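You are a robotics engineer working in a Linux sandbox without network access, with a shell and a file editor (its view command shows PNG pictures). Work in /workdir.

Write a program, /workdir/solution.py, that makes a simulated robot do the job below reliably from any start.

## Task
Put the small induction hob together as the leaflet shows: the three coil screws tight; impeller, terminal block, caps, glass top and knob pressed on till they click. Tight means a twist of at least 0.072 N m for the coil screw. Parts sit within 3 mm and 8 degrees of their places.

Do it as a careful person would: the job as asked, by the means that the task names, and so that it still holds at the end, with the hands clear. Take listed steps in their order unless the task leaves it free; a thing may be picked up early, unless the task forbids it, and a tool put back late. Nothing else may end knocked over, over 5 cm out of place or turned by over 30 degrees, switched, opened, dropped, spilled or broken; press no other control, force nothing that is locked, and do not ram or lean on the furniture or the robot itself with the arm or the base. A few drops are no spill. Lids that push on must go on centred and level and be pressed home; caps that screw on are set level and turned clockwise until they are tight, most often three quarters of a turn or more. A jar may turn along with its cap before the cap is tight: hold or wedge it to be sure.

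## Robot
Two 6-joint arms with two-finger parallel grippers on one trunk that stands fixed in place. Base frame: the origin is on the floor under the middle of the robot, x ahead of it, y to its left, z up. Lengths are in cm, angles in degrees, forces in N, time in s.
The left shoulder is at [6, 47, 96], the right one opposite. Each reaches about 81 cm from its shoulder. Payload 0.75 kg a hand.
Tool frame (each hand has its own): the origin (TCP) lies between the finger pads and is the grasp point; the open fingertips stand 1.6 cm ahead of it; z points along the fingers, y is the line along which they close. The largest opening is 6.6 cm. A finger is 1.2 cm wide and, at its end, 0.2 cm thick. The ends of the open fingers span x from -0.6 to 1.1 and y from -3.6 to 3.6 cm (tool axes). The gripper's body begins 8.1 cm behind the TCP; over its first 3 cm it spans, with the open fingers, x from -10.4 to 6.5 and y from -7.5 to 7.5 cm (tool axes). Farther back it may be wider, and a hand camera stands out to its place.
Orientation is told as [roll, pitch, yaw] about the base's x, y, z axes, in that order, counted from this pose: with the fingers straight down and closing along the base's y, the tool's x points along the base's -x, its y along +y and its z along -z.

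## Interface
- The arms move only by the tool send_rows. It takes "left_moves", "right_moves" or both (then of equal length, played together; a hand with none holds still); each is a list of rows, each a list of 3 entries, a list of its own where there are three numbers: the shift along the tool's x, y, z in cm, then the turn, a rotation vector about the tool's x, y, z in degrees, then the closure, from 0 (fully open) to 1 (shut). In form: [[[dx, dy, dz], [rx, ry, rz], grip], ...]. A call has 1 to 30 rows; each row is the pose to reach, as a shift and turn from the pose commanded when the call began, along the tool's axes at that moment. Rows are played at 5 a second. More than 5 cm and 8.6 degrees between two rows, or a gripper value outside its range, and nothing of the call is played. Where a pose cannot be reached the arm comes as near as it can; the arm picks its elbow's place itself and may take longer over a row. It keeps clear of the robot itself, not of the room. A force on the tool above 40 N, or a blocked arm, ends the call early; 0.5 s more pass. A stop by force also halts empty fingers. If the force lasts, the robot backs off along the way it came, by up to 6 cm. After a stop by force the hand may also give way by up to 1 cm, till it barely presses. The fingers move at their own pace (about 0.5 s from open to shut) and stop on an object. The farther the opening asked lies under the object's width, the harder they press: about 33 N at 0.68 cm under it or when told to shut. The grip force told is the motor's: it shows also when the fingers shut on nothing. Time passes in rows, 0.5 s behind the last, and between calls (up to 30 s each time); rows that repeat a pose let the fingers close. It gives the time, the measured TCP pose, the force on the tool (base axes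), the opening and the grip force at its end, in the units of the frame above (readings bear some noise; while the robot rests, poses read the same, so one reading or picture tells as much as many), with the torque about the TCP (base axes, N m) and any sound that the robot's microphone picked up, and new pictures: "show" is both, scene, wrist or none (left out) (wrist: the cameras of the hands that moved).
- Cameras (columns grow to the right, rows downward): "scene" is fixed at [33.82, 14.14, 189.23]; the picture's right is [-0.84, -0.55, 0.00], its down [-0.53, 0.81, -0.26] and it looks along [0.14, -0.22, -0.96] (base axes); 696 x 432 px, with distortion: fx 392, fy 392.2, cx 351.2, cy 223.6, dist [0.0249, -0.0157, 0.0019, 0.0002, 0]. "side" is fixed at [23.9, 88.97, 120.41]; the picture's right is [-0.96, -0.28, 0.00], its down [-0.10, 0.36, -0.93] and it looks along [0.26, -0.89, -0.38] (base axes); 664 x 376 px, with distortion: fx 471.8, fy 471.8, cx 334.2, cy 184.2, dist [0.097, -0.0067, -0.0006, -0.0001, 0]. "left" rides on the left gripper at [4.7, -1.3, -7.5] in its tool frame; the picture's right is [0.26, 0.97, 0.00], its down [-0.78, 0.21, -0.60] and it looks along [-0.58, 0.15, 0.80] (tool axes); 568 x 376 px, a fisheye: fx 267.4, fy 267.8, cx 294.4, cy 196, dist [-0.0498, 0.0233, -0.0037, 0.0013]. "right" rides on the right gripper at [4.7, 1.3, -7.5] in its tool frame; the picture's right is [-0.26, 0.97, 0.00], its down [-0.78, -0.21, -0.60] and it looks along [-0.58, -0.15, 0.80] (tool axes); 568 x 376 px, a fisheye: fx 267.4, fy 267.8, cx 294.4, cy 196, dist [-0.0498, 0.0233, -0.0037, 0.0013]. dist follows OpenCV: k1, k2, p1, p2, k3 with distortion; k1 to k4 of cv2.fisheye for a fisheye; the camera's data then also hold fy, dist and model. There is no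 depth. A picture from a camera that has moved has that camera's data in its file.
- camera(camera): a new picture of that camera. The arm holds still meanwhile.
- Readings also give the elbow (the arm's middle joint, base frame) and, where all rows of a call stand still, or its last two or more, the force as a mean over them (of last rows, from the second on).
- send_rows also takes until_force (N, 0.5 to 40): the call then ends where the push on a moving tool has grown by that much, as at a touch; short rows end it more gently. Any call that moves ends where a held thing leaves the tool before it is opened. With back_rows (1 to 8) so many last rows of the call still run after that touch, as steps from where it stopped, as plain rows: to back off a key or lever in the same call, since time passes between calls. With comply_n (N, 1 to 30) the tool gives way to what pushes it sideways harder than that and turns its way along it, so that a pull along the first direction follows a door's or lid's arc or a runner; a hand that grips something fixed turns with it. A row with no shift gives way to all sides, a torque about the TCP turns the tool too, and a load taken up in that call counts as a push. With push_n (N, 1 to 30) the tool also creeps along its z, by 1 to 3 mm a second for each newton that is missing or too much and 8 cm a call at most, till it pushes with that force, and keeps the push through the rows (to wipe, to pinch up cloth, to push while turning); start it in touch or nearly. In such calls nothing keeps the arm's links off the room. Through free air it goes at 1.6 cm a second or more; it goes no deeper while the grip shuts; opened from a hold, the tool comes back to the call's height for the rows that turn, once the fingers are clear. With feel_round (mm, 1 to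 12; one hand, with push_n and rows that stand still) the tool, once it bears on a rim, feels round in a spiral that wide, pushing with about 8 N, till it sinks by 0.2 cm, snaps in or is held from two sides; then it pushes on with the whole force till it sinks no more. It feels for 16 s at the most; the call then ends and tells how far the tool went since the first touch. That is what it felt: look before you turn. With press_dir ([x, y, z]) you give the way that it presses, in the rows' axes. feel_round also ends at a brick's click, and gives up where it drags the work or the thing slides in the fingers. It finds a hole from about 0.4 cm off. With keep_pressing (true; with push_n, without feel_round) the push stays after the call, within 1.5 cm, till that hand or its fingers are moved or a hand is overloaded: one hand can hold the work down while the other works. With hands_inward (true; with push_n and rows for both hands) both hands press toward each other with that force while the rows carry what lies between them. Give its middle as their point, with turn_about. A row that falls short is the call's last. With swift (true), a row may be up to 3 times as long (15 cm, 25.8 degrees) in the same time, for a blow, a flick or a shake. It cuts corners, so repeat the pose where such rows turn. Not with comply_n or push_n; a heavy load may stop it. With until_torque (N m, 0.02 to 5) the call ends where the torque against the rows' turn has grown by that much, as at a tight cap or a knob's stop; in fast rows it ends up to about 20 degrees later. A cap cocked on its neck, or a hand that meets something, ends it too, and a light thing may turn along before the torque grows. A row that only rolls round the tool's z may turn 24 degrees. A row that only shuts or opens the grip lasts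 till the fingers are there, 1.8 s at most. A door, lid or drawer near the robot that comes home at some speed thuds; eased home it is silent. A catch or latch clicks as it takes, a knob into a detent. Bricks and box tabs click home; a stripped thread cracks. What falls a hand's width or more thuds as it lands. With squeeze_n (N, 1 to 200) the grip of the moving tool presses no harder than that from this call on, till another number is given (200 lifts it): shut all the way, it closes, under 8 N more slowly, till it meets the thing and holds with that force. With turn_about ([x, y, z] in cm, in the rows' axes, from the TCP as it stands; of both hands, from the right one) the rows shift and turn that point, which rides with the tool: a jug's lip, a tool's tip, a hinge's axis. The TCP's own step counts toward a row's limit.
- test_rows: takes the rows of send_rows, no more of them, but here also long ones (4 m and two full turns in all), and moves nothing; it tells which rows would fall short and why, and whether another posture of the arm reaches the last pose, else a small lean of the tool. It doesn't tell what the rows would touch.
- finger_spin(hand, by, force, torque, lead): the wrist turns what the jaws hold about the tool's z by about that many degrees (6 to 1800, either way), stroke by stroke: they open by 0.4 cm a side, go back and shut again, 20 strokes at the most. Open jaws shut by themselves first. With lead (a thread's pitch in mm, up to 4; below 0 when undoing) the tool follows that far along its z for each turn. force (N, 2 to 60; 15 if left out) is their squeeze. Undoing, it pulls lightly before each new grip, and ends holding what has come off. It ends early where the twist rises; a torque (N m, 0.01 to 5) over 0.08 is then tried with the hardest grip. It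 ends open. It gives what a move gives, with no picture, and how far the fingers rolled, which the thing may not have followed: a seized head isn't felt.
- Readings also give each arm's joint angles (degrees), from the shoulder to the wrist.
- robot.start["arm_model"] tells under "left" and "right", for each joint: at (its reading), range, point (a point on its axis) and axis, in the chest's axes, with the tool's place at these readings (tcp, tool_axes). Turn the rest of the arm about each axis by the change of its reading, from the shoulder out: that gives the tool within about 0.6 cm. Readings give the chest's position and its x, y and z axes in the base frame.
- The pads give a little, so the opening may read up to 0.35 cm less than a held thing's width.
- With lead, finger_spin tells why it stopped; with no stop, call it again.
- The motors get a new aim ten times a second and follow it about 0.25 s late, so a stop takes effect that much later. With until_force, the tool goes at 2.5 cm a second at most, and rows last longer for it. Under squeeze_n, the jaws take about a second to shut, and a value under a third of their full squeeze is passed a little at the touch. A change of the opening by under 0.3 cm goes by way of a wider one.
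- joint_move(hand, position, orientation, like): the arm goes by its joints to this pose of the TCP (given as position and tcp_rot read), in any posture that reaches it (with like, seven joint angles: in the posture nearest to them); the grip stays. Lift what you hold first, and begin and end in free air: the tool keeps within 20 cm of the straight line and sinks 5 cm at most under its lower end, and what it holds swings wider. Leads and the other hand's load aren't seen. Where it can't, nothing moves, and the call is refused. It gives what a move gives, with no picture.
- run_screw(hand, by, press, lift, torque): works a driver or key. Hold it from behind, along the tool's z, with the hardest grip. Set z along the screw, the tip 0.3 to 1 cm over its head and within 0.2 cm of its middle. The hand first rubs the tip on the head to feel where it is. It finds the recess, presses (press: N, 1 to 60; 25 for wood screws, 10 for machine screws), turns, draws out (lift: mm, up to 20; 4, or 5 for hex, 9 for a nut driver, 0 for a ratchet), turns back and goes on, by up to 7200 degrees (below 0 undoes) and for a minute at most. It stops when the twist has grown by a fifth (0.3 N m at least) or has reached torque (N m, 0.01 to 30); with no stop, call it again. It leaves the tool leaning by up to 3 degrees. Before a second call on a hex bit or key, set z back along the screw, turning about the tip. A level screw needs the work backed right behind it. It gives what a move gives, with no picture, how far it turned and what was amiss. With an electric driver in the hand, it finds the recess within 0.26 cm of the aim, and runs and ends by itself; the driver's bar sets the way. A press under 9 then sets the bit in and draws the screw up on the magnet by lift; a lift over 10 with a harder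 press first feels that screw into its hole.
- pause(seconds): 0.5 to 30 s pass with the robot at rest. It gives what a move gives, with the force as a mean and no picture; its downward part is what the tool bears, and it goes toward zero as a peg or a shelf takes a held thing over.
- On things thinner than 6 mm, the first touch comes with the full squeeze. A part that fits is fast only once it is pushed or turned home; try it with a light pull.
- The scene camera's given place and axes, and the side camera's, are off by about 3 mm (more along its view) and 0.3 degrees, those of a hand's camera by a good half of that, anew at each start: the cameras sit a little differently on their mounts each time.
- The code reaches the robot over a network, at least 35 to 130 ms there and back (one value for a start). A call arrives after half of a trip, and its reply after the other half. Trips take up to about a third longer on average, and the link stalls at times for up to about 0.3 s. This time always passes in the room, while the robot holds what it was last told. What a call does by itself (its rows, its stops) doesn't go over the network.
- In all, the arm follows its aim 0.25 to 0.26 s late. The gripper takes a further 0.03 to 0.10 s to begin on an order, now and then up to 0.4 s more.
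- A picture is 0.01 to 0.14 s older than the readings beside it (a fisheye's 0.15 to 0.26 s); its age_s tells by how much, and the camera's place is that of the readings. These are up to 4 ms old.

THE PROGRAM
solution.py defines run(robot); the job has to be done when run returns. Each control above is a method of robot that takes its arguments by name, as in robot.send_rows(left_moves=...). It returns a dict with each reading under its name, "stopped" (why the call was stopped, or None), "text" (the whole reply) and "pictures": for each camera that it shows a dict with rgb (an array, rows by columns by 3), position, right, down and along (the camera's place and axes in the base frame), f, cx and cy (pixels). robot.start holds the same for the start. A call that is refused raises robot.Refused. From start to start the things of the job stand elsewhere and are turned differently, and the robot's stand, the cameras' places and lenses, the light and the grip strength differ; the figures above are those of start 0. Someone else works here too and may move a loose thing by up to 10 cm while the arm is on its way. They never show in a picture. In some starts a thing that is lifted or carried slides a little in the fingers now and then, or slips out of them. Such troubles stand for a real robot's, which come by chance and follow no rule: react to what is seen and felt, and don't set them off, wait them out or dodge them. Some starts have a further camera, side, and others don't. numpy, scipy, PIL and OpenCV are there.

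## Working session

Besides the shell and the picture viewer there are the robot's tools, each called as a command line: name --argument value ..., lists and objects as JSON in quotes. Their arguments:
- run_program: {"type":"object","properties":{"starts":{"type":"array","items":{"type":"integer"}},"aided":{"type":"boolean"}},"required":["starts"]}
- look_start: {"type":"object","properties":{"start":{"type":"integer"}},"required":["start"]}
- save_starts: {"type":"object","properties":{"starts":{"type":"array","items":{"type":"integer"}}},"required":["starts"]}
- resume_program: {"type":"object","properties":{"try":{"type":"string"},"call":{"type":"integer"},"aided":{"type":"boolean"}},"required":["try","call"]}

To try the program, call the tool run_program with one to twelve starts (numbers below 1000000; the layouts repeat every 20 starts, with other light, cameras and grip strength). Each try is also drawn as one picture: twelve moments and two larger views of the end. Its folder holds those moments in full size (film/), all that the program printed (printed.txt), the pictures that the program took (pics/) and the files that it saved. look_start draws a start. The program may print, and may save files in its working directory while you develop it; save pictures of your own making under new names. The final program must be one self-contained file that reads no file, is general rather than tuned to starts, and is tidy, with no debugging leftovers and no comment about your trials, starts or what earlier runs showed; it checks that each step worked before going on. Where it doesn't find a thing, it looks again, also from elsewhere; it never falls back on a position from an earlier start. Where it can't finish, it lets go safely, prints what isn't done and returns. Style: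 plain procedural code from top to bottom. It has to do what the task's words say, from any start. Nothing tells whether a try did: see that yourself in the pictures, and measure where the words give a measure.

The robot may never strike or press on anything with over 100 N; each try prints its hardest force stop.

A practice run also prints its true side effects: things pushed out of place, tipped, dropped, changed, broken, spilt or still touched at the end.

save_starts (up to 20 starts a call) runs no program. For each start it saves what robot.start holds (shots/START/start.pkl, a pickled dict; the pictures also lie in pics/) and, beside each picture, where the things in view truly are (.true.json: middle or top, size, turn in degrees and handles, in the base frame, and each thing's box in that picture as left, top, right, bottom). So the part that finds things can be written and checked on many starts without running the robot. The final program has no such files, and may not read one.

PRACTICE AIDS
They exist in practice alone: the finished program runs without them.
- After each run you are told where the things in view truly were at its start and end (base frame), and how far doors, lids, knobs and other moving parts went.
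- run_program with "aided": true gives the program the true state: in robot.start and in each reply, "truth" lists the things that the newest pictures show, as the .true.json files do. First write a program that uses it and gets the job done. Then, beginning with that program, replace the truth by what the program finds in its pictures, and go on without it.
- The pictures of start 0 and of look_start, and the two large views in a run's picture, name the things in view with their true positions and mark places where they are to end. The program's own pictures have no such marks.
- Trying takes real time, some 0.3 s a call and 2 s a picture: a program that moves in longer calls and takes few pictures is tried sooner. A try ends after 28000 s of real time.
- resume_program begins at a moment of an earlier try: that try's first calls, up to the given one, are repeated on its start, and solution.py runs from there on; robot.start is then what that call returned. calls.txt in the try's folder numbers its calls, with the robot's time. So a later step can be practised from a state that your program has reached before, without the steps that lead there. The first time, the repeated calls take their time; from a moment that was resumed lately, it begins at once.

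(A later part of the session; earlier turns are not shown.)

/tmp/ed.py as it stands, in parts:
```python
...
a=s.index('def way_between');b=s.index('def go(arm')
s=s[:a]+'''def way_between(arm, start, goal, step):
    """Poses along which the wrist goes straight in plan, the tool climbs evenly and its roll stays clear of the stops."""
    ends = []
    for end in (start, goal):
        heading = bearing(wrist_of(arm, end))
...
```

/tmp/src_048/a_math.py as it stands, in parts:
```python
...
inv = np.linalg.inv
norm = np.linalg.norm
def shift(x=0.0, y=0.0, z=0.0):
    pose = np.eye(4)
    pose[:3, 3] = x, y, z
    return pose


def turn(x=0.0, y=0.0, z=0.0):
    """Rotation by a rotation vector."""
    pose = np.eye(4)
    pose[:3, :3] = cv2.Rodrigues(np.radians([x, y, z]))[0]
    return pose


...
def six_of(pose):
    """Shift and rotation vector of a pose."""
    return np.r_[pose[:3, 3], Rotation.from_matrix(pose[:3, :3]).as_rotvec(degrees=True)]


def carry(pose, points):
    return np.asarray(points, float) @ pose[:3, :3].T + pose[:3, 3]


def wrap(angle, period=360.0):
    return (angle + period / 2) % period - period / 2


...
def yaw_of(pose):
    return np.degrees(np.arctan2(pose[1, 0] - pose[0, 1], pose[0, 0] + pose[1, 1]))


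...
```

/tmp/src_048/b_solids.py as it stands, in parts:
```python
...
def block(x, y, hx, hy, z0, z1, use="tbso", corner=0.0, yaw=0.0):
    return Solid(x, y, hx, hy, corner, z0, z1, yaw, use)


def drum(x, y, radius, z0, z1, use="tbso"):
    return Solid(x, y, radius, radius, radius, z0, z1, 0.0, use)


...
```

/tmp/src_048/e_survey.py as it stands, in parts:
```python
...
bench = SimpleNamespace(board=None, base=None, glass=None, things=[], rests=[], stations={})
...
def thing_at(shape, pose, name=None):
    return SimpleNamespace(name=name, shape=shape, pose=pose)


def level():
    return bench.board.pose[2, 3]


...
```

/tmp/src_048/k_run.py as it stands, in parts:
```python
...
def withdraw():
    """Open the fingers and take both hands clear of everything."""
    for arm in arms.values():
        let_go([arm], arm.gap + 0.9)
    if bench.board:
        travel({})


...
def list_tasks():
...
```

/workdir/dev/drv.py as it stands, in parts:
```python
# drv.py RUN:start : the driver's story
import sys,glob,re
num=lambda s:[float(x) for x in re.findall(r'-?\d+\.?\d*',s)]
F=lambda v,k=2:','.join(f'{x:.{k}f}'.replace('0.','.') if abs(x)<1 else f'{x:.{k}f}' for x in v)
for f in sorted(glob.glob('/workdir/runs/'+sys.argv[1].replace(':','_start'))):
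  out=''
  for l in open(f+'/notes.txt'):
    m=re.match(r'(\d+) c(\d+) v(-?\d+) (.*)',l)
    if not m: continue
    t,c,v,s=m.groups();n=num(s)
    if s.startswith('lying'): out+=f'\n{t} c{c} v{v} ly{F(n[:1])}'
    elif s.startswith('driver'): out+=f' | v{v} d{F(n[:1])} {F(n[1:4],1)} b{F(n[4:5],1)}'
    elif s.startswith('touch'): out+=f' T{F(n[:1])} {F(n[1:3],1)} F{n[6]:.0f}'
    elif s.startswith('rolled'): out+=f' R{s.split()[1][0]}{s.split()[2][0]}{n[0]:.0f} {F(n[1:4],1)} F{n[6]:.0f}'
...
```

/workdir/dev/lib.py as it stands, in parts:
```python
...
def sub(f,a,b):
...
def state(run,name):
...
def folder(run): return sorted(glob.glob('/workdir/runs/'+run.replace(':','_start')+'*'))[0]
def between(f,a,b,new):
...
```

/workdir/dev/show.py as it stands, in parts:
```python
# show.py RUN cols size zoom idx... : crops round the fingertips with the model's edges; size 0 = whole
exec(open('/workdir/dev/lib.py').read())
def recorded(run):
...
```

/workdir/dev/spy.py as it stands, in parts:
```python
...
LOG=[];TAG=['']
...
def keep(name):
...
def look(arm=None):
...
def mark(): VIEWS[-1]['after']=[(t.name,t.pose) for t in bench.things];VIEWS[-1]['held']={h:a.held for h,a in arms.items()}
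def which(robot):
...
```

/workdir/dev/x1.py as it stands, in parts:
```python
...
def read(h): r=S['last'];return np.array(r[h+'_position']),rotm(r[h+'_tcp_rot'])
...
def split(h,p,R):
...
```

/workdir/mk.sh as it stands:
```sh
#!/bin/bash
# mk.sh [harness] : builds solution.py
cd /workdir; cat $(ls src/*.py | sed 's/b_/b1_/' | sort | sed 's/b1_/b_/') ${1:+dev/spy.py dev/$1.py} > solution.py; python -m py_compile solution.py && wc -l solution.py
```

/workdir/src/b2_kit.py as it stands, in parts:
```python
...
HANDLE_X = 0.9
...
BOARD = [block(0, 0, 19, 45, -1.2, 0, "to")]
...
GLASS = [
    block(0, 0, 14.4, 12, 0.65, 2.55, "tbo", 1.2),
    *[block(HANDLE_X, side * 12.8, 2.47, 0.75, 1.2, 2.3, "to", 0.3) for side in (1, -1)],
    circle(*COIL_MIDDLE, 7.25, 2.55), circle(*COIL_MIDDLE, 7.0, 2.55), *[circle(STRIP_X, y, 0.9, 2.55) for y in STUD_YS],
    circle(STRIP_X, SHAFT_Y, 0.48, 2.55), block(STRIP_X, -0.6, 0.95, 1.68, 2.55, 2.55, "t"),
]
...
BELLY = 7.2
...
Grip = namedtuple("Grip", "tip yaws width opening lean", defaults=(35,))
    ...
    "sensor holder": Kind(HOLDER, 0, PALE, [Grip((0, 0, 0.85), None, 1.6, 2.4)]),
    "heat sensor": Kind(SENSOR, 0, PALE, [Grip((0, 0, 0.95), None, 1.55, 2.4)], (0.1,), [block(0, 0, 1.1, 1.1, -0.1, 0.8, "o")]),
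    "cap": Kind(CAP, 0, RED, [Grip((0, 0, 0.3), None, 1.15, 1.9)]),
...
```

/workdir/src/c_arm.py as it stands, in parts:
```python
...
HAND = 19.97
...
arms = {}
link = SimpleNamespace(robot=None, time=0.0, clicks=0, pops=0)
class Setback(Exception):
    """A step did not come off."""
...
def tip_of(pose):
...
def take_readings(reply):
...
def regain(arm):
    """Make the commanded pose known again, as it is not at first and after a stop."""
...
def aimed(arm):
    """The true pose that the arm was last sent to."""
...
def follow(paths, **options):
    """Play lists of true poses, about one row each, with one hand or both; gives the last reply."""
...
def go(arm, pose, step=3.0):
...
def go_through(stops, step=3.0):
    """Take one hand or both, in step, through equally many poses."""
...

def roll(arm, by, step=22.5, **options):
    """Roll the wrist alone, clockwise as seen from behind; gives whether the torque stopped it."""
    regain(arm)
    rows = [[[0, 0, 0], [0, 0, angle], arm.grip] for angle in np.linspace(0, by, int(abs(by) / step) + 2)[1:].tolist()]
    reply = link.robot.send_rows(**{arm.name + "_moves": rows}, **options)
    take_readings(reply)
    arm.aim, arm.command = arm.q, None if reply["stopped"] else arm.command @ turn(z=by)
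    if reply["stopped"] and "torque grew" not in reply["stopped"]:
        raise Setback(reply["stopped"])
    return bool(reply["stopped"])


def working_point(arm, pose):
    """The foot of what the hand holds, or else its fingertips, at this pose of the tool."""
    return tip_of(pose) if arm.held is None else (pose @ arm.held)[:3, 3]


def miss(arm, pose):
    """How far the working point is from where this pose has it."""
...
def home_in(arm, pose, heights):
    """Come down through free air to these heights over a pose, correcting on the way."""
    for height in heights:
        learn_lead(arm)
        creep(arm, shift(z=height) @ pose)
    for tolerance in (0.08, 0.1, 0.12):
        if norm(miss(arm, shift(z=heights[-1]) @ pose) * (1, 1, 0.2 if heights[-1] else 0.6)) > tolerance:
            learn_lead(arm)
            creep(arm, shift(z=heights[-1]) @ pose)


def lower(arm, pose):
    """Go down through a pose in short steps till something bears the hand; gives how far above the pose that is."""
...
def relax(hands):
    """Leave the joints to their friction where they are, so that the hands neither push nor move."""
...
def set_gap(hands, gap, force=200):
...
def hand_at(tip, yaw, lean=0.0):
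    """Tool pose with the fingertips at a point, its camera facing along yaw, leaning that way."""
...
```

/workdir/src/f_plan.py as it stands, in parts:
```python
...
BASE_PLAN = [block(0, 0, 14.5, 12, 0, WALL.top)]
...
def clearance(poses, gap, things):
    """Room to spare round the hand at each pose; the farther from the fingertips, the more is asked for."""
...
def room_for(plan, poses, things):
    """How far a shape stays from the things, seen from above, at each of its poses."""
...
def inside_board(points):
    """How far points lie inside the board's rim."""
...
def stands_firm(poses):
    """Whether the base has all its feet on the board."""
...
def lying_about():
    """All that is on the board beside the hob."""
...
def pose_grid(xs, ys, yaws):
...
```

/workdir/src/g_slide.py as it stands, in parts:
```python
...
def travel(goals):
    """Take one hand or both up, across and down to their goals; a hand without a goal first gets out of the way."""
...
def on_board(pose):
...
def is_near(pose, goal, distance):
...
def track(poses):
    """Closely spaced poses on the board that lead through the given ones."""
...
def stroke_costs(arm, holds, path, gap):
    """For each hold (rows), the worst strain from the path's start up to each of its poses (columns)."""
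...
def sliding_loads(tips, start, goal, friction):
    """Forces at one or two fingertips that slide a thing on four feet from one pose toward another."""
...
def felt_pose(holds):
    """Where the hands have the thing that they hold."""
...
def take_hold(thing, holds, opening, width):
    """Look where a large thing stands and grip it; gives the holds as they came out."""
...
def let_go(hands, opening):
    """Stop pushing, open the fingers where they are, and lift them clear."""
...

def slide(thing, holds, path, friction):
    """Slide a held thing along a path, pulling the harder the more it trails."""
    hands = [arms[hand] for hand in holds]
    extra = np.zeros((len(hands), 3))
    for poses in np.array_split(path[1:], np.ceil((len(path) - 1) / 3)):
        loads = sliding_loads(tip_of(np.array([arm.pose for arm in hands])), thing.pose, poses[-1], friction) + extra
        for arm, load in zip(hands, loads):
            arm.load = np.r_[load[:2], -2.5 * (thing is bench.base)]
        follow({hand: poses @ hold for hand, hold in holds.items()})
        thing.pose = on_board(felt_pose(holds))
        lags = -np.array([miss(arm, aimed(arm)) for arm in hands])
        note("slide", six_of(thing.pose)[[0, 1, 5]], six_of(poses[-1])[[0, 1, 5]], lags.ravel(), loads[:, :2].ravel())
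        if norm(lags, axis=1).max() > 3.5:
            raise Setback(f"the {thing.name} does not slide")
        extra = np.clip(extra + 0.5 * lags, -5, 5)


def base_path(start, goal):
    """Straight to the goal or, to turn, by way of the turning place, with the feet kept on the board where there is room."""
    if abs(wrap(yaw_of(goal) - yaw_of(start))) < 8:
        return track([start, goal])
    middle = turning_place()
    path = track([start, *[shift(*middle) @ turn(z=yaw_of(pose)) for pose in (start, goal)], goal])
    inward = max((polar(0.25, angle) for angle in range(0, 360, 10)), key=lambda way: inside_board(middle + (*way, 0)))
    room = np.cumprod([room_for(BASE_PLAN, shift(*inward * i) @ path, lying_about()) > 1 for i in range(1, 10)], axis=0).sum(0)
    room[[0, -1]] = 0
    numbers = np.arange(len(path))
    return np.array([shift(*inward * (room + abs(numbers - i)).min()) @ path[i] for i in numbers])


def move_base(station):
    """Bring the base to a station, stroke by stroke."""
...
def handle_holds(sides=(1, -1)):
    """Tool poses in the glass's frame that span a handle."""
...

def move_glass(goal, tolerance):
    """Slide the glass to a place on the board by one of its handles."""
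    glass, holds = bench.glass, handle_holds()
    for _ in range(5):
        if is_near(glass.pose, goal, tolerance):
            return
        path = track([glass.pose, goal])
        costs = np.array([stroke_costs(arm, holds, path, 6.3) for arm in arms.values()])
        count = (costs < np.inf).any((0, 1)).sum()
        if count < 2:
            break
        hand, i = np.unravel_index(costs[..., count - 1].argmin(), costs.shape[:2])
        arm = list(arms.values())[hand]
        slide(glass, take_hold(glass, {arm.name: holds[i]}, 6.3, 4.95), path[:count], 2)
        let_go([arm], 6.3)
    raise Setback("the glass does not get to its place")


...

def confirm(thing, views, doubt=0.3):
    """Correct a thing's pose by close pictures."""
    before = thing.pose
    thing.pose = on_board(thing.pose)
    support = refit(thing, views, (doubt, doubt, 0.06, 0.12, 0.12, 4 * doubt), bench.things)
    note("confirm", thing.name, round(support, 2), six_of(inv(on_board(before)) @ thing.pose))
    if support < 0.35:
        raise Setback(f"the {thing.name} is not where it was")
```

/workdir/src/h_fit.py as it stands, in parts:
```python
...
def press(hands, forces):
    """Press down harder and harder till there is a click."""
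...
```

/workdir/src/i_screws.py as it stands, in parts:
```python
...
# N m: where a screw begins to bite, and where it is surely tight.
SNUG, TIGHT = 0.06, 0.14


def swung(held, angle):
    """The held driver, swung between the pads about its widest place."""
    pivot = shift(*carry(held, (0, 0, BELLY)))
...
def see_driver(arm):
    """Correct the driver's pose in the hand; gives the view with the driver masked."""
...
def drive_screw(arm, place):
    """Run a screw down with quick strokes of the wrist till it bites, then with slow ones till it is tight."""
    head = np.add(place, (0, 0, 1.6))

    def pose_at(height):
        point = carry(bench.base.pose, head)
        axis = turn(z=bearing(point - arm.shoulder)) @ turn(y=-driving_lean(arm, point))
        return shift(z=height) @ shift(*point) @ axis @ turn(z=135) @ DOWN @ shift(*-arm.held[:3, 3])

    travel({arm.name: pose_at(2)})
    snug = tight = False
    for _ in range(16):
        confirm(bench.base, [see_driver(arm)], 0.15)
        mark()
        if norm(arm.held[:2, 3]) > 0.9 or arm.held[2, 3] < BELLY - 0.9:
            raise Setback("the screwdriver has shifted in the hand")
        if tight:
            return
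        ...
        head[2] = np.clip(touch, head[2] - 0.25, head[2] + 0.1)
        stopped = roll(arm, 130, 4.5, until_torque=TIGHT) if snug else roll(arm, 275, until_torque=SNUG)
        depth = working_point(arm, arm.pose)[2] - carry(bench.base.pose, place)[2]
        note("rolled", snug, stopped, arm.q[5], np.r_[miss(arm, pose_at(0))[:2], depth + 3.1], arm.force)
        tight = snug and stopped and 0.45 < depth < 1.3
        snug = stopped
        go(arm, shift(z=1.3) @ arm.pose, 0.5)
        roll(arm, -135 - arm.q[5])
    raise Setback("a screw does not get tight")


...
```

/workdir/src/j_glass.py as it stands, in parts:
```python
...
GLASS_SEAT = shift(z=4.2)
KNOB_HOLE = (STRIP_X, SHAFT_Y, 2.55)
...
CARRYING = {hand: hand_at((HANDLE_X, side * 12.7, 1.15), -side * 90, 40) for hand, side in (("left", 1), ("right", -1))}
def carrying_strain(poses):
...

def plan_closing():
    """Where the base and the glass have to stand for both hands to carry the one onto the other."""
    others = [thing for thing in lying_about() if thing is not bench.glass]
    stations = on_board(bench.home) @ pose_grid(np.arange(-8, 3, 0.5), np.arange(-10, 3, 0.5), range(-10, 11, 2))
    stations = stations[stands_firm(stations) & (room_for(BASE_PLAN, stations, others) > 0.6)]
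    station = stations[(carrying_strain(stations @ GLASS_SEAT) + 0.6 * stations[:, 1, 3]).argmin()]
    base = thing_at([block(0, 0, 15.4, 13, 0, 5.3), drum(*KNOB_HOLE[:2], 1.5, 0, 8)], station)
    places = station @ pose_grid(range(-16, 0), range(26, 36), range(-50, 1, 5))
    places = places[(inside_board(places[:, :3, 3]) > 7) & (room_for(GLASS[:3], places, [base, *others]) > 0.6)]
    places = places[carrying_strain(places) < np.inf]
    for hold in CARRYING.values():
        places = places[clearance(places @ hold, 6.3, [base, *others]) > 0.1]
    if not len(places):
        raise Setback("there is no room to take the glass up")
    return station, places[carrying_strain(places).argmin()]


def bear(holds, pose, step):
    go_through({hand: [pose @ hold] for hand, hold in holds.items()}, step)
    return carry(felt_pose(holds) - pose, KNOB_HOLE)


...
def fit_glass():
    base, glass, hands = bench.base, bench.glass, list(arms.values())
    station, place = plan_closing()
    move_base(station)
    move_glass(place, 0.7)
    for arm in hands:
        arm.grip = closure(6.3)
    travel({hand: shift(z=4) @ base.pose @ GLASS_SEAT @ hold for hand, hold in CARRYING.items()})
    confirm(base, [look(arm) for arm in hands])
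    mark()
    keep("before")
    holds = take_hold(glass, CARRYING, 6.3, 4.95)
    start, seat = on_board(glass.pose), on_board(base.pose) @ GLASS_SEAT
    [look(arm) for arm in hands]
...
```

```bash
cd /workdir && cp -r src /tmp/src_052 && cat > /tmp/e.py <<'E'
exec(open('/workdir/dev/lib.py').read())
between('c_arm.py','def roll(','def working_point','''def roll(arm, by, step=22.5, about=(0, 0, 0), **options):
    """Roll the hand clockwise about the line from its wrist to a point in its frame; gives whether the torque stopped it."""
    regain(arm)
    axis = np.add(about, (0, 0, HAND))
    turns = np.linspace(0, by * axis / norm(axis), int(abs(by) / step) + 2)[1:]
    steps = [shift(z=-HAND) @ turn(*vector) @ shift(z=HAND) for vector in turns]
    rows = [[step[:3, 3].round(3).tolist(), vector.tolist(), arm.grip] for step, vector in zip(steps, turns)]
    reply = link.robot.send_rows(**{arm.name + "_moves": rows}, **options)
    take_readings(reply)
    arm.aim, arm.command = arm.q, None if reply["stopped"] else arm.command @ steps[-1]
    if reply["stopped"] and "torque grew" not in reply["stopped"]:
        raise Setback(reply["stopped"])
    return bool(reply["stopped"])


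''')
sub('c_arm.py','''        if norm(miss(arm, shift(z=heights[-1]) @ pose) * (1, 1, 0.2 if heights[-1] else 0.6)) > tolerance:''','''        if arm.force[2] < 6 and norm(miss(arm, shift(z=heights[-1]) @ pose) * (1, 1, 0.2 if heights[-1] else 0.6)) > tolerance:''')
sub('b2_kit.py','Grip((0, 0, 0.95), None, 1.55, 2.4)','Grip((0, 0, 0.98), None, 1.55, 2.4)')
between('i_screws.py','    travel({arm.name: pose_at(2)})','    raise Setback("a screw does not get tight")','''    travel({arm.name: pose_at(2.5)})
    snug = tight = False
    for _ in range(18):
        go(arm, pose_at(1.2), 1)
        confirm(bench.base, [see_driver(arm)], 0.15)
        mark()
        if norm(arm.held[:2, 3]) > 0.9 or arm.held[2, 3] < BELLY - 0.9:
            raise Setback("the screwdriver has shifted in the hand")
        if tight:
            return
        home_in(arm, pose_at(0), (0.8, 0.5))
        touch = head[2] + lower(arm, pose_at(0))
        note("touch", round(touch, 2), miss(arm, pose_at(0)), arm.force)
        head[2] = np.clip(touch, head[2] - 0.25, head[2] + 0.1)
        stopped = roll(arm, *(130, 4.5) if snug else (250, 8.4), arm.held[:3, 3], until_torque=TIGHT if snug else SNUG)
        depth = working_point(arm, arm.pose)[2] - carry(bench.base.pose, place)[2]
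        note("rolled", snug, stopped, arm.q[5], np.r_[miss(arm, pose_at(0))[:2], depth + 3.1], arm.force)
        tight = snug and stopped and 0.45 < depth < 1.3
        snug = stopped
        go(arm, shift(z=2.2) @ arm.pose, 0.8)
        roll(arm, -135 - arm.q[5])
''')
between('g_slide.py','def slide(','def base_path','''def slide(thing, holds, path, friction):
    """Slide a held thing along a path, pulling and twisting the harder the more it trails."""
    hands = [arms[hand] for hand in holds]
    extra, twist = np.zeros((len(hands), 3)), 0.0
    for poses in np.array_split(path[1:], np.ceil((len(path) - 1) / 3)):
        loads = sliding_loads(tip_of(np.array([arm.pose for arm in hands])), thing.pose, poses[-1], friction) + extra
        for arm, load in zip(hands, loads):
            arm.load = np.r_[load[:2], -2.5 * (thing is bench.base)]
        follow({hand: poses @ shift(*tip_of(hold)) @ turn(z=twist) @ shift(*-tip_of(hold)) @ hold for hand, hold in holds.items()})
        thing.pose = on_board(felt_pose(holds))
        lags = -np.array([miss(arm, aimed(arm)) for arm in hands])
        note("slide", six_of(thing.pose)[[0, 1, 5]], six_of(poses[-1])[[0, 1, 5]], lags.ravel(), loads[:, :2].ravel(), twist)
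        if norm(lags, axis=1).max() > 3.5:
            raise Setback(f"the {thing.name} does not slide")
        extra = np.clip(extra + 0.5 * lags, -5, 5)
        if len(hands) == 1:
            twist = np.clip(twist + 0.6 * wrap(yaw_of(poses[-1]) - yaw_of(thing.pose)), -8, 8)


''')
between('g_slide.py','def move_glass(','def confirm(','''def move_glass(goal, will_do):
    """Slide the glass toward a place on the board by one of its handles, till it has a pose that will do."""
    glass, holds = bench.glass, handle_holds()
    for _ in range(5):
        if will_do(on_board(glass.pose)):
            return
        path = np.array([*track([glass.pose, goal]), *[on_board(goal)] * 4])
        costs = np.array([stroke_costs(arm, holds, path, 6.3) for arm in arms.values()])
        count = (costs < np.inf).any((0, 1)).sum()
        if count < 2:
            break
        hand, i = np.unravel_index(costs[..., count - 1].argmin(), costs.shape[:2])
        arm = list(arms.values())[hand]
        slide(glass, take_hold(glass, {arm.name: holds[i]}, 6.3, 4.95), path[:count], 2)
        let_go([arm], 6.3)
    raise Setback("the glass does not get to its place")


def put_glass_aside():
    """Slide the glass to its end of the board, as far as the board bears it well."""
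    side = np.sign((inv(bench.board.pose) @ bench.glass.pose)[1, 3])
    yaw = 180 * round(yaw_of(inv(bench.board.pose) @ bench.glass.pose) / 180)
    goals = bench.board.pose @ pose_grid(np.arange(-3.5, 3.6, 0.5), side * np.arange(28, 37.6, 0.5), [yaw])
    room = room_for(GLASS[:3], goals, [thing for thing in lying_about() if thing is not bench.glass])
    goal = goals[(10 * np.minimum(room, 1) + 0.2 * np.minimum(room, 4) - inside_board(goals[:, :3, 3])).argmax()]
    move_glass(goal, lambda pose: is_near(pose, goal, 1.2))


''')
between('j_glass.py','def plan_closing(','def bear(','''def closing_station():
    """Where the base stands best for both hands to set the glass on it, with room for the glass beside it."""
    others = [thing for thing in lying_about() if thing is not bench.glass]
    stations = on_board(bench.board.pose) @ pose_grid(np.arange(-5, 6, 0.5), np.arange(-10, 3, 0.5), range(-10, 11, 2))
    costs = carrying_strain(stations @ GLASS_SEAT) + 0.6 * stations[:, 1, 3]
    costs[~stands_firm(stations) | (room_for(BASE_PLAN, stations, others) < 0.6)] = np.inf
    if costs.min() == np.inf:
        raise Setback("there is no room to close the hob")
    return stations[costs.argmin()]


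def lifting_costs(places, margin):
    """How awkward it is to take the glass up from each of these places, with a margin to the base."""
    base = thing_at([block(0, 0, 14.5 + margin, 12 + margin, 0, 5.1), drum(*KNOB_HOLE[:2], 0.5 + margin, 0, 8)], bench.base.pose)
    others = [base, *[thing for thing in lying_about() if thing is not bench.glass]]
    costs = carrying_strain(places)
    costs[(inside_board(places[:, :3, 3]) < 6 + margin) | (room_for(GLASS[:3], places, others) < 0.4)] = np.inf
    for hold in CARRYING.values():
        left = np.flatnonzero(costs < np.inf)
        costs[left[clearance(places[left] @ hold, 6.3, others) < 0]] = np.inf
    return costs


def bring_glass_near():
    """Slide the glass to where both hands reach it beside the base."""
    places = on_board(bench.base.pose) @ pose_grid(range(-16, 0), range(26, 36), range(-50, 1, 3))
    costs = lifting_costs(places, 1.0)
    if costs.min() == np.inf:
        raise Setback("there is no room to take the glass up")
    note("glass place", six_of(places[costs.argmin()]), costs.min())
    move_glass(places[costs.argmin()], lambda pose: lifting_costs(pose[None], 0.1)[0] < costs.min() + 2)


''')
sub('j_glass.py','''    station, place = plan_closing()
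    move_base(station)
    move_glass(place, 0.7)
''','''    move_base(closing_station())
    bring_glass_near()
''')
E
python /tmp/e.py && cat > /tmp/t.py <<'E'
exec(open('/workdir/dev/lib.py').read())
state('052:15','t24')
t=time.time();st=closing_station();print(six_of(st),six_of(bench.board.pose),time.time()-t)
bench.base.pose=st
def move_glass(g,f): print(six_of(g),f(g),f(shift(44.7,24.6,level())@turn(z=-32.5)),f(bench.glass.pose))
def note(*a): print(a)
bring_glass_near();print(time.time()-t)
state('048:15','t1');put_glass_aside()
state('048:6','t1');put_glass_aside()
E
python /tmp/t.py
```

```text
[57.   -6.21 75.09  0.    0.    3.66] [55.53 -1.7  75.09  0.    0.   -0.34] 0.22901034355163574
('glass place', array([ 43.98,  25.03,  75.09,   0.  ,   0.  , -34.34]), np.float64(0.8040222683946473))
[ 43.98  25.03  75.09   0.     0.   -34.34] True True False
0.559852123260498
[59.25 35.78 75.09  0.    0.   -0.34] True False False
[59.4  36.59 75.2   0.    0.    0.45] True False False
```

```bash
cd /workdir && cat > dev/x8.py <<'E'
STATES={**{'/workdir/runs/048_start%d/state_t18.pkl'%s:(18,24) for s in (15,20,22,23,24,25)},'/workdir/runs/049_start15/state_before.pkl':(24,24)}
RESUME=list(STATES)
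def main():
    skip=False;FIRST,LAST=STATES[which(link.robot)]
    for i,t in enumerate(list_tasks()):
        if FIRST<=i<=LAST and not (skip and i<=20):
            try: t[1](*t[2:])
            except Setback as e:
                print(i,'SETBACK',e);note('SETBACK',e);withdraw();skip=True
            keep(f't{i+1}')
E
./mk.sh x8
```

```text
2141 solution.py
```

resume_program --try "048_start15" --call 822 --aided true

```text
start 15: the program ran to its end; ended at 1941 s after 451 calls; force stops 0; side effects: none; picture: runs/053_start15/film.png
truly, at the start (base frame, cm): cooling fan frame middle [69.8, -41.5, 76.0], turned -90.0 degrees; green power module middle [49.8, -23.5, 77.1], turned -90.0 degrees; key and display strip middle [39.8, -1.5, 78.1], turned -90.0 degrees; touch key spring middle [52.8, -34.5, 76.0], turned -90.0 degrees; touch key spring middle [52.8, -39.0, 76.0], turned -90.0 degrees; air baffle middle [46.8, -41.5, 76.3], turned -90.0 degrees; induction coil middle [65.4, -25.5, 76.8], turned -90.0 degrees; sensor holder middle [52.8, -43.5, 75.9], turned -90.0 degrees; heat sensor middle [40.8, -32.5, 76.0], turned -90.0 degrees; fan impeller middle [60.3, -41.5, 75.9], turned -90.0 degrees; red retaining cap middle [39.8, 15.0, 75.8], turned -90.0 degrees; red retaining cap middle [39.8, 19.4, 75.8], turned -90.0 degrees; red retaining cap middle [39.8, 23.8, 75.8], turned -90.0 degrees; red retaining cap middle [39.8, 28.2, 75.8], turned -90.0 degrees; mains terminal block middle [46.8, -34.0, 76.0], turned -90.0 degrees; coil screw middle [40.8, -17.5, 75.8], turned -90.0 degrees
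truly, at the end (base frame, cm): cooling fan frame middle [66.8, -13.2, 77.2], turned -88.0 degrees; green power module middle [62.4, -2.0, 77.6], turned -88.0 degrees; key and display strip middle [45.4, -6.4, 81.1], turned -88.0 degrees; touch key spring middle [45.2, -0.9, 80.2], turned -140.0 degrees; touch key spring middle [45.4, -3.6, 80.2], turned -147.0 degrees; air baffle middle [60.1, -13.4, 77.5], turned -88.0 degrees; induction coil middle [60.8, -5.9, 79.4], turned -88.0 degrees; sensor holder middle [59.8, -5.9, 79.9], turned -133.0 degrees; fan impeller middle [66.8, -13.2, 77.9], turned 47.0 degrees; red retaining cap middle [45.2, 1.3, 80.0], turned -73.0 degrees; red retaining cap middle [45.7, -14.1, 80.0], turned -120.0 degrees; glass hob top middle [57.3, -6.0, 80.6], turned -89.0 degrees; power knob middle [39.9, -38.9, 76.0], turned -91.0 degrees; hob job board middle [55.2, -1.5, 75.1], turned -91.0 degrees; hob bottom shell middle [57.3, -6.0, 77.7], turned -88.0 degrees; hob leaflet middle [88.1, -3.6, 87.3], turned -92.0 degrees
18 SETBACK the screwdriver has shifted in the hand
```

```bash
cd /workdir; python dev/drv.py 053:15; grep -n "STATE t24" runs/053_start15/notes.txt; sed -n '/STATE t24/,$p' runs/053_start15/notes.txt | grep -v slide | cut -c1-230
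```

```text
== start15 
1325 c866 v4 ly.80 | v5 d.74 -.5,-.1,7.7 b-.3 | v6 d.78 .2,-.2,7.6 b-.3 | v7 d.64 .2,-.2,7.6 b-.3 T4.68 .1,.1 F6 RFF117 .0,.1,4.5 F7 | v8 d.67 -.0,-.3,7.6 b-.3 T4.66 .1,-.1 F6 RFF117 .1,.1,4.5 F8 | v9 d.67 -.3,-.3,7.6 b-.3 T4.56 .1,.1 F6 RFF117 .0,.1,4.4 F10 | v10 d.66 -.4,-.3,7.5 b-.3 T4.60 .1,-.1 F9 RFF116 .1,.1,4.4 F7 | v11 d.65 -.6,-.3,7.5 b-.2 T4.66 .1,-.1 F6 RFF116 -.1,.1,4.4 F6 | v12 d.70 -.7,-.3,7.5 b-.3 T4.67 .1,-.1 F8 RFF116 -.1,.1,4.3 F6 | v13 d.71 -.7,-.4,7.6 b-.3 T4.61 .2,-.1 F7 RFF116 -.1,.1,4.3 F2 | v14 d.70 -.8,-.4,7.5 b-.3 T4.56 .2,-.2 F6 RFF116 -.2,.6,4.2 F5 | v15 d.65 -.9,-.3,7.5 b-.2
1572 c1022 v16 ly.77 X:the screwdriver has shifted in t [t19 c1032] [t22 c1102] [t23 c1134]
1746 c1137 v29 ly.78
1771 c1155 v30 ly.75 [t24 c1155] [before c1217] [hover c1250] [t25 c1273]
130:1771 c1155 v30 STATE t24 01:17:38 cpu 11
1771 c1155 v30 STATE t24 01:17:38 cpu 11
1780 c1159 v32 confirm base 0.78 [ 0.03 -0. 0.07 0.14 0.15 0.04]
1804 c1176 v34 confirm base 0.74 [-0.02 -0.01 0.02 0.07 0.16 0.16]
1825 c1193 v34 glass place [ 44.12 25.54 75.09 0. 0. -33.42] 0.94
1837 c1197 v35 confirm glass top 0.67 [-0.23 0.08 0.02 -0.03 0.09 -0.17]
1865 c1217 v37 confirm base 0.7 [-0.07 -0.12 0.03 0.06 0.14 0.16]
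1865 c1217 v37 STATE before 01:20:28 cpu 15
1873 c1220 v39 confirm glass top 0.69 [ 0.27 0.08 0.09 -0.04 0.02 1.31]
1895 c1230 v42 steady [-0.12 -0.03 0.04] [-0.09 -0.05 0.09] [-0.13 -0.06 -0.01] [-0.9 1.3 -1. ] [ 1.3 0. -0.8]
1896 c1231 v42 steady [ 0.06 -0.05 0.03] [ 0.07 -0.05 0.08] [ 0.06 -0.06 -0.02] [-11.9 5.5 -3.6] [-4.3 -2.1 -1.9]
1896 c1232 v42 steady [ 0.02 -0.09 -0.06] [ 0. -0.07 -0.03] [ 0.03 -0.08 -0.1 ] [ 4.7 -1.7 -0.2] [11.9 4.2 -7.4]
1898 c1233 v42 steady [-0.01 -0.01 0.12] [ 0.01 -0.02 0.2 ] [-0.02 -0.03 0.05] [ 7.7 -4. -4.5] [12.2 3.3 -5.6]
1899 c1235 v44 over base 0.55 0.42 0.6 0.65 [-0.13 -0.02 0.02 -0.11 0.14 0.67 0.01 -0.05 -0.04 -0.11 0.02 -0.06 -0.01 -0.06 -0. -0.01 -0.06 0.02]
1901 c1236 v44 steady [ 0.06 -0.02 0.12] [ 0.11 -0.07 0.16] [ 0.03 -0.04 0.08] [ 3.4 -1.4 -2.5] [ 0.7 0.1 -0.7]
1902 c1237 v44 steady [-0.11 0.09 -0.06] [-0.11 0.1 -0.05] [-0.11 0.09 -0.07] [15.1 -7.4 -6.2] [-1.1 -0.4 -1.3]
1904 c1238 v44 steady [-0.08 0.09 0.01] [-0.07 0.09 0.06] [-0.08 0.09 -0.04] [-5. 2.2 -1.1] [ 2.9 0.8 -6.6]
1904 c1239 v44 steady [0.21 0.06 0.26] [0.23 0.05 0.2 ] [0.2 0.04 0.33] [-10.7 5.9 -1.9] [ 4.1 1.2 -6.8]
1906 c1240 v44 steady [0.03 0. 0.01] [ 0.05 -0.02 0.09] [ 0.02 -0. -0.06] [11. -5.3 -6.7] [ 1.1 0.9 -0.7]
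1907 c1242 v46 over base 0.51 0.41 0.54 0.68 [-0.15 0.03 -0.01 0.25 -0.04 0.31 -0.02 -0.04 -0.03 0.02 0.08 -0.09 -0.02 -0.03 0.02 0.1 0.06 -0.02]
1909 c1243 v46 steady [-0.1 -0.15 -0.06] [-0.16 -0.1 -0.02] [-0.07 -0.11 -0.09] [-11.8 5.6 -1.1] [-0.4 0.5 -1. ]
1910 c1244 v46 steady [0.14 0.02 0.15] [0.14 0.04 0.13] [0.14 0. 0.18] [-11.8 5.2 -2.4] [-7. -1.2 -3.6]
1911 c1245 v46 steady [-0.03 0.11 -0.04] [-0.03 0.12 -0.05] [-0.03 0.1 -0.04] [15.9 -8. -6. ] [ 6.3 1.6 -3.4]
1912 c1246 v46 steady [-0.07 0.09 -0.12] [-0.04 0.09 -0.12] [-0.07 0.07 -0.13] [-2.9 2.4 -0.9] [-7.2 -1.4 -1.1]
1913 c1247 v46 steady [ 0.05 -0.1 -0.05] [ 0.04 -0.1 -0.02] [ 0.05 -0.1 -0.08] [-10.5 5.2 -1.6] [-9.5 -1.9 -2. ]
1914 c1248 v46 steady [ 0.1 0. -0.03] [ 0.12 -0.03 0.01] [ 0.09 0. -0.07] [15.1 -7.9 -5.5] [10.8 3. -6.3]
1915 c1249 v46 steady [-0.04 -0.08 0.03] [-0. -0.08 0.04] [-0.05 -0.13 0.03] [10.2 -5.1 -5.6] [ 8.4 1.9 -7.4]
1916 c1250 v46 steady [-0.07 -0.05 0.01] [-0.04 -0.05 0.02] [-0.08 -0.08 0.01] [15.6 -7.1 -6. ] [-7.1 -1.9 -1.2]
1916 c1250 v46 STATE hover 01:21:21 cpu 16
1918 c1251 v46 down 1.8 [-0.15 0.09 -0.15] [-0.1 0.04 -0.14] [-0.17 0.07 -0.16] [-0.5 0.2 -0.9] [-6.9 -1.5 -1.3]
1919 c1252 v46 down 1.5 [-0.22 0.1 -0.14] [-0.18 0.06 -0.14] [-0.24 0.07 -0.15] [-1.3 -0.2 -2.1] [-7.7 -1.5 -0.1]
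1920 c1253 v46 down 1.2 [-0.19 0.1 -0.11] [-0.18 0.06 -0.11] [-0.2 0.12 -0.11] [-8.2 4.2 0.3] [-0.5 -0.1 -2.8]
1922 c1254 v46 down 0.9 [-0.16 0.09 -0.09] [-0.16 0.07 -0.1 ] [-0.16 0.11 -0.07] [ 2.3 -1.5 -0.6] [-4. -0.7 -0.5]
1923 c1255 v46 down 0.6 [-0.13 0.09 -0.22] [-0.12 0.1 -0.25] [-0.13 0.07 -0.19] [-12.5 4.2 -0.5] [-2.3 -0.3 -2.9]
1924 c1256 v46 down 0.3 [-0.11 0.1 -0.04] [-0.07 0.06 -0.05] [-0.12 0.09 -0.02] [-4.8 2.2 0. ] [-2.4 -0.7 -1.6]
1926 c1257 v46 down -0.0 [-0.06 0.12 0.22] [-0.03 0.09 0.17] [-0.08 0.1 0.27] [-6.7 4. 2.4] [-2.3 -1.8 2.7]
1927 c1258 v46 down -0.3 [-0.01 0.1 0.49] [0. 0.08 0.45] [-0.02 0.1 0.53] [-9. 5.3 5.6] [-5.6 -2.6 5.4]
1929 c1260 v48 over base 0.49 0.47 0.53 0.65 [ 0.02 0.13 -0.05 -0.06 0.11 -0.32 0.02 -0.05 0.13 -0.01 0.21 -0.07 -0. -0.06 0.12 0.1 0.19 -0.18]
1930 c1262 v49 press 5 [57.86 6.63 80.53] [ 58.29 -18.69 80.7 ] [-0.5 2. 16. ] [ 3.8 -0.4 14. ] 0
1931 c1263 v49 press 10 [57.84 6.64 80.38] [ 58.35 -18.67 80.61] [-11.8 7.6 20.1] [ 5.8 0.5 19.2] 0
1932 c1264 v49 press 14 [57.84 6.64 80.37] [ 58.36 -18.67 80.57] [-12.1 6.2 24.5] [ 6.5 1.3 22.2] 0
1933 c1265 v49 press 18 [57.84 6.65 80.33] [ 58.39 -18.66 80.52] [-14.4 5.9 29.9] [ 4.7 1.2 28.8] 0
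1934 c1266 v49 press 22 [57.82 6.66 80.32] [ 58.39 -18.67 80.46] [-6.8 2.1 33.5] [-1.4 1.1 31.4] 0
1934 c1267 v49 >> heard: snap
1935 c1268 v49 >> heard: pop
1941 c1273 v51 STATE t25 01:22:06 cpu 17
```

View /workdir/runs/053_start15/film.png

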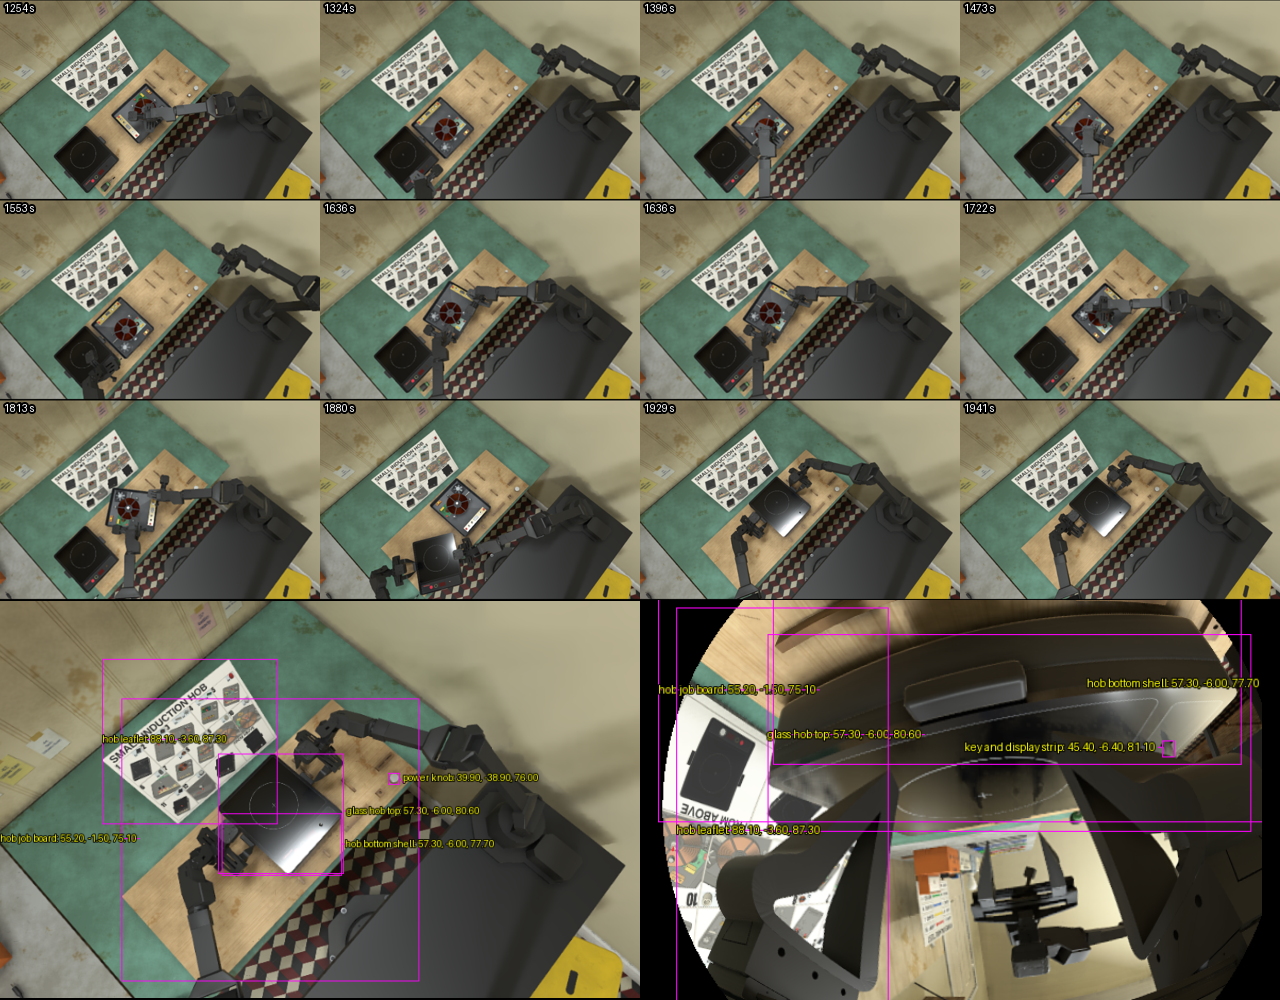

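```bash
cd /workdir && cat > /tmp/t.py <<'E'
exec(open('/workdir/dev/lib.py').read())
L=pickle.load(open(folder('053:15')+'/log.pkl','rb'));state('053:15','hover')
for i in range(1256-822,len(L)):
    d=L[i];take_readings(d)
    print(i+822,d['call'],round(d['time'],1),*[np.r_[tip_of(a.pose),a.force,a.gap] for a in arms.values()],[l for l in d['text'].split('\n') if 'heard' in l])
for d in L[::-1]:
    if d.get('truth'):
        for t in d['truth']: print({k:v for k,v in t.items() if k not in('box','boxes')})
        break
E
python /tmp/t.py | cut -c1-220; ls runs/053_start15 runs/053_start15/film
```

```text
1256 send_rows 1924.5 [57.86  6.67 80.84 -4.8   2.2   0.    4.96] [ 58.04 -18.66  80.88  -2.4   -0.7   -1.6    4.96] []
1257 send_rows 1925.9 [57.91  6.7  80.77 -6.7   4.    2.4   4.96] [ 58.08 -18.65  80.86  -2.3   -1.8    2.7    4.96] []
1258 send_rows 1927.2 [57.93  6.69 80.75 -9.    5.3   5.6   4.96] [ 58.14 -18.64  80.83  -5.6   -2.6    5.4    4.96] []
1259 send_rows 1928.0 [57.94  6.69 80.75 -8.88  5.37  5.16  4.96] [ 58.15 -18.64  80.82  -5.02  -2.56   5.09   4.96] []
1260 send_rows 1928.8 [57.95  6.69 80.75 -8.65  4.96  5.3   4.96] [ 58.16 -18.64  80.82  -4.61  -1.99   5.06   4.96] []
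1261 camera 1928.8 [57.95  6.69 80.75 -8.65  4.96  5.3   4.96] [ 58.16 -18.64  80.82  -4.61  -1.99   5.06   4.96] []
1262 send_rows 1930.1 [57.86  6.63 80.53 -0.5   2.   16.    4.96] [ 58.29 -18.69  80.7    3.8   -0.4   14.     4.99] []
1263 send_rows 1931.0 [ 57.84   6.64  80.38 -11.8    7.6   20.1    4.96] [ 58.35 -18.67  80.61   5.8    0.5   19.2    4.99] []
1264 send_rows 1932.0 [ 57.84   6.64  80.37 -12.1    6.2   24.5    4.96] [ 58.36 -18.67  80.57   6.5    1.3   22.2    4.99] []
1265 send_rows 1933.0 [ 57.84   6.65  80.33 -14.4    5.9   29.9    4.99] [ 58.39 -18.66  80.52   4.7    1.2   28.8    4.99] []
1266 send_rows 1934.0 [57.82  6.66 80.32 -6.8   2.1  33.5   4.99] [ 58.39 -18.67  80.46  -1.4    1.1   31.4    4.99] []
1267 send_rows 1935.1 [ 57.71   6.67  80.26 -11.     3.1   -3.8    4.96] [ 58.21 -18.66  80.48   2.1   -1.6   -0.1    4.99] ['heard: snap']
1268 send_rows 1936.3 [57.76  6.74 80.29 -5.26  2.09 -0.71  6.35] [ 58.41 -18.7   80.48   2.52   0.26  -1.25   6.29] ['heard: pop']
1269 send_rows 1937.1 [57.81  6.75 81.09  5.1  -1.7  -4.4   6.35] [ 58.41 -18.7   80.49   2.6    0.5   -0.9    6.29] []
1270 send_rows 1937.8 [57.81  6.75 81.12  4.3  -1.9  -3.1   6.35] [ 58.39 -18.69  81.34   3.1    1.5   -3.5    6.29] []
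1271 send_rows 1939.4 [57.98  6.69 83.92  3.5  -2.1  -3.5   6.35] [ 58.47 -18.62  84.19   5.1    1.4   -2.5    6.29] []
1272 send_rows 1940.1 [57.97  6.7  83.96  3.33 -1.68 -3.79  6.35] [ 58.48 -18.62  84.22   5.82   1.58  -3.21   6.29] []
1273 send_rows 1940.9 [57.97  6.69 84.03  3.22 -1.87 -3.26  6.35] [ 58.5  -18.6   84.26   5.6    1.34  -2.94   6.29] []
{'name': 'cooling fan frame', 'centre': [66.8, -13.2, 77.2], 'size': [7.0, 7.0, 1.7], 'yaw': -88.0, 'tilt': 0, 'foot_top_z': [76.4, 78.1]}
{'name': 'green power module', 'centre': [62.4, -2.0, 77.6], 'size': [13.0, 7.2, 1.9], 'yaw': -88.0, 'tilt': 0, 'foot_top_z': [76.7, 78.6]}
{'name': 'key and display strip', 'centre': [45.4, -6.4, 81.1], 'size': [17.0, 3.2, 3.8], 'yaw': -88.0, 'tilt': 0, 'foot_top_z': [79.2, 83.0]}
{'name': 'touch key spring', 'centre': [45.2, -0.9, 80.2], 'size': [1.2, 1.2, 1.7], 'yaw': -140.0, 'tilt': 0, 'foot_top_z': [79.4, 81.1]}
{'name': 'touch key spring', 'centre': [45.4, -3.6, 80.2], 'size': [1.2, 1.2, 1.7], 'yaw': -147.0, 'tilt': 0, 'foot_top_z': [79.4, 81.1]}
{'name': 'air baffle', 'centre': [60.1, -13.4, 77.5], 'size': [6.0, 0.3, 2.3], 'yaw': -88.0, 'tilt': 0, 'foot_top_z': [76.4, 78.7]}
{'name': 'induction coil', 'centre': [60.8, -5.9, 79.4], 'size': [16.1, 15.7, 1.2], 'yaw': -88.0, 'tilt': 0, 'foot_top_z': [78.8, 80.0]}
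{'name': 'sensor holder', 'centre': [59.8, -5.9, 79.9], 'size': [1.6, 1.6, 1.5], 'yaw': -133.0, 'tilt': 0, 'foot_top_z': [79.2, 80.7]}
{'name': 'fan impeller', 'centre': [66.8, -13.2, 77.9], 'size': [5.5, 5.7, 1.4], 'yaw': 47.0, 'tilt': 0, 'foot_top_z': [77.2, 78.6]}
{'name': 'red retaining cap', 'centre': [45.2, 1.3, 80.0], 'size': [1.2, 1.2, 1.2], 'yaw': -73.0, 'tilt': 0, 'foot_top_z': [79.4, 80.6]}
{'name': 'red retaining cap', 'centre': [45.7, -14.1, 80.0], 'size': [1.2, 1.2, 1.2], 'yaw': -120.0, 'tilt': 0, 'foot_top_z': [79.4, 80.6]}
{'name': 'glass hob top', 'centre': [57.3, -6.0, 80.6], 'size': [27.2, 29.0, 2.6], 'yaw': -89.0, 'tilt': 0, 'foot_top_z': [79.3, 81.9]}
{'name': 'power knob', 'centre': [39.9, -38.9, 76.0], 'size': [3.0, 3.0, 1.6], 'yaw': -91.0, 'tilt': 0, 'foot_top_z': [75.2, 76.8]}
{'name': 'hob job board', 'centre': [55.2, -1.5, 75.1], 'size': [90.0, 38.0, 2.2], 'yaw': -91.0, 'tilt': 0, 'foot_top_z': [74.0, 76.2]}
{'name': 'hob bottom shell', 'centre': [57.3, -6.0, 77.7], 'size': [24.0, 29.0, 5.0], 'yaw': -88.0, 'tilt': 0, 'foot_top_z': [75.2, 80.2]}
{'name': 'hob leaflet', 'centre': [88.1, -3.6, 87.3], 'size': [42.0, 19.3, 26.5], 'yaw': -92.0, 'tilt': 0, 'foot_top_z': [74.0, 100.5]}
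runs/053_start15:
calls.txt
film
film.png
log.pkl
notes.txt
pics
printed.txt
rgb.bin
solution.py
state_before.pkl
state_hover.pkl
state_t19.pkl
state_t22.pkl
state_t23.pkl
state_t24.pkl
state_t25.pkl
views.pkl

runs/053_start15/film:
00_1254s.png
01_1324s.png
02_1396s.png
03_1473s.png
04_1553s.png
05_1636s.png
06_1636s.png
07_1722s.png
08_1813s.png
09_1880s.png
10_1929s.png
11_1941s.png
```

```bash
cd /workdir
cat > /tmp/e.py <<'E'
exec(open('/workdir/dev/lib.py').read())
sub('i_screws.py','''        stopped = roll(arm, *(130, 4.5) if snug else (250, 8.4), arm.held[:3, 3], until_torque=TIGHT if snug else SNUG)
''','''        pivot = arm.held[:3, 3] - (np.clip(arm.held[0, 3] / 2, -0.15, 0.15), 0, 0)
        if snug:
            stopped = roll(arm, 130, 4.5, pivot, until_torque=TIGHT)
        else:
            stopped = roll(arm, 2 * STROKE, 15.5, pivot, until_torque=SNUG, swift=True)
''')
sub('i_screws.py','turn(z=135)','turn(z=STROKE)')
sub('i_screws.py','roll(arm, -135 - arm.q[5])','roll(arm, -STROKE - arm.q[5])')
sub('i_screws.py','SNUG, TIGHT = 0.06, 0.14\n','SNUG, TIGHT = 0.06, 0.14\n\n# How far the wrist rolls to either side.\nSTROKE = 150\n')
E
python /tmp/e.py; cat > dev/x8.py <<'E'
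STATES={'/workdir/runs/048_start15/state_t18.pkl':(18,20),'/workdir/runs/053_start15/state_hover.pkl':None}
RESUME=list(STATES)
def truth(tag):
    look()
    note(tag,*[(t['name'][:9],t['centre'],t['foot_top_z'][0],t['yaw'],t['tilt']) for t in LOG[-1]['truth'] if any(w in t['name'] for w in('glass','shell','cap','strip','knob'))])
def main():
    job=STATES[which(link.robot)]
    if job:
        for i,t in enumerate(list_tasks()):
            if job[0]<=i<=job[1]:
                t[1](*t[2:]);keep(f't{i+1}')
        return
    base, glass, hands = bench.base, bench.glass, list(arms.values())
    holds=bench.holds;seat=on_board(base.pose)@GLASS_SEAT
    for height in np.arange(1.8, -0.5, -0.3):
        error = bear(holds, shift(z=height) @ seat, 0.3)
        note("down", round(height, 1), error)
        if error[2] > 0.3: break
    truth('down')
    relax(hands);set_gap(hands,6.3)
    truth('free')
    let_go(hands,6.3)
    for arm in hands: arm.grip=1.0
    goals={h:seat@hand_at((HANDLE_X,s*10,2.6),-s*90,35) for h,s in(('left',1),('right',-1))}
    go_through({h:[shift(z=2)@aimed(arms[h]),shift(z=2)@g] for h,g in goals.items()})
    for arm in hands: lower(arm,goals[arm.name])
    press(hands,(3,6,9,12,15,18,21))
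    truth('pressed')
    relax(hands)
    go_through({h:[shift(z=3)@g] for h,g in goals.items()},1)
    truth('end')
    [look(arm) for arm in hands]
E
./mk.sh x8
```

```text
2170 solution.py
```

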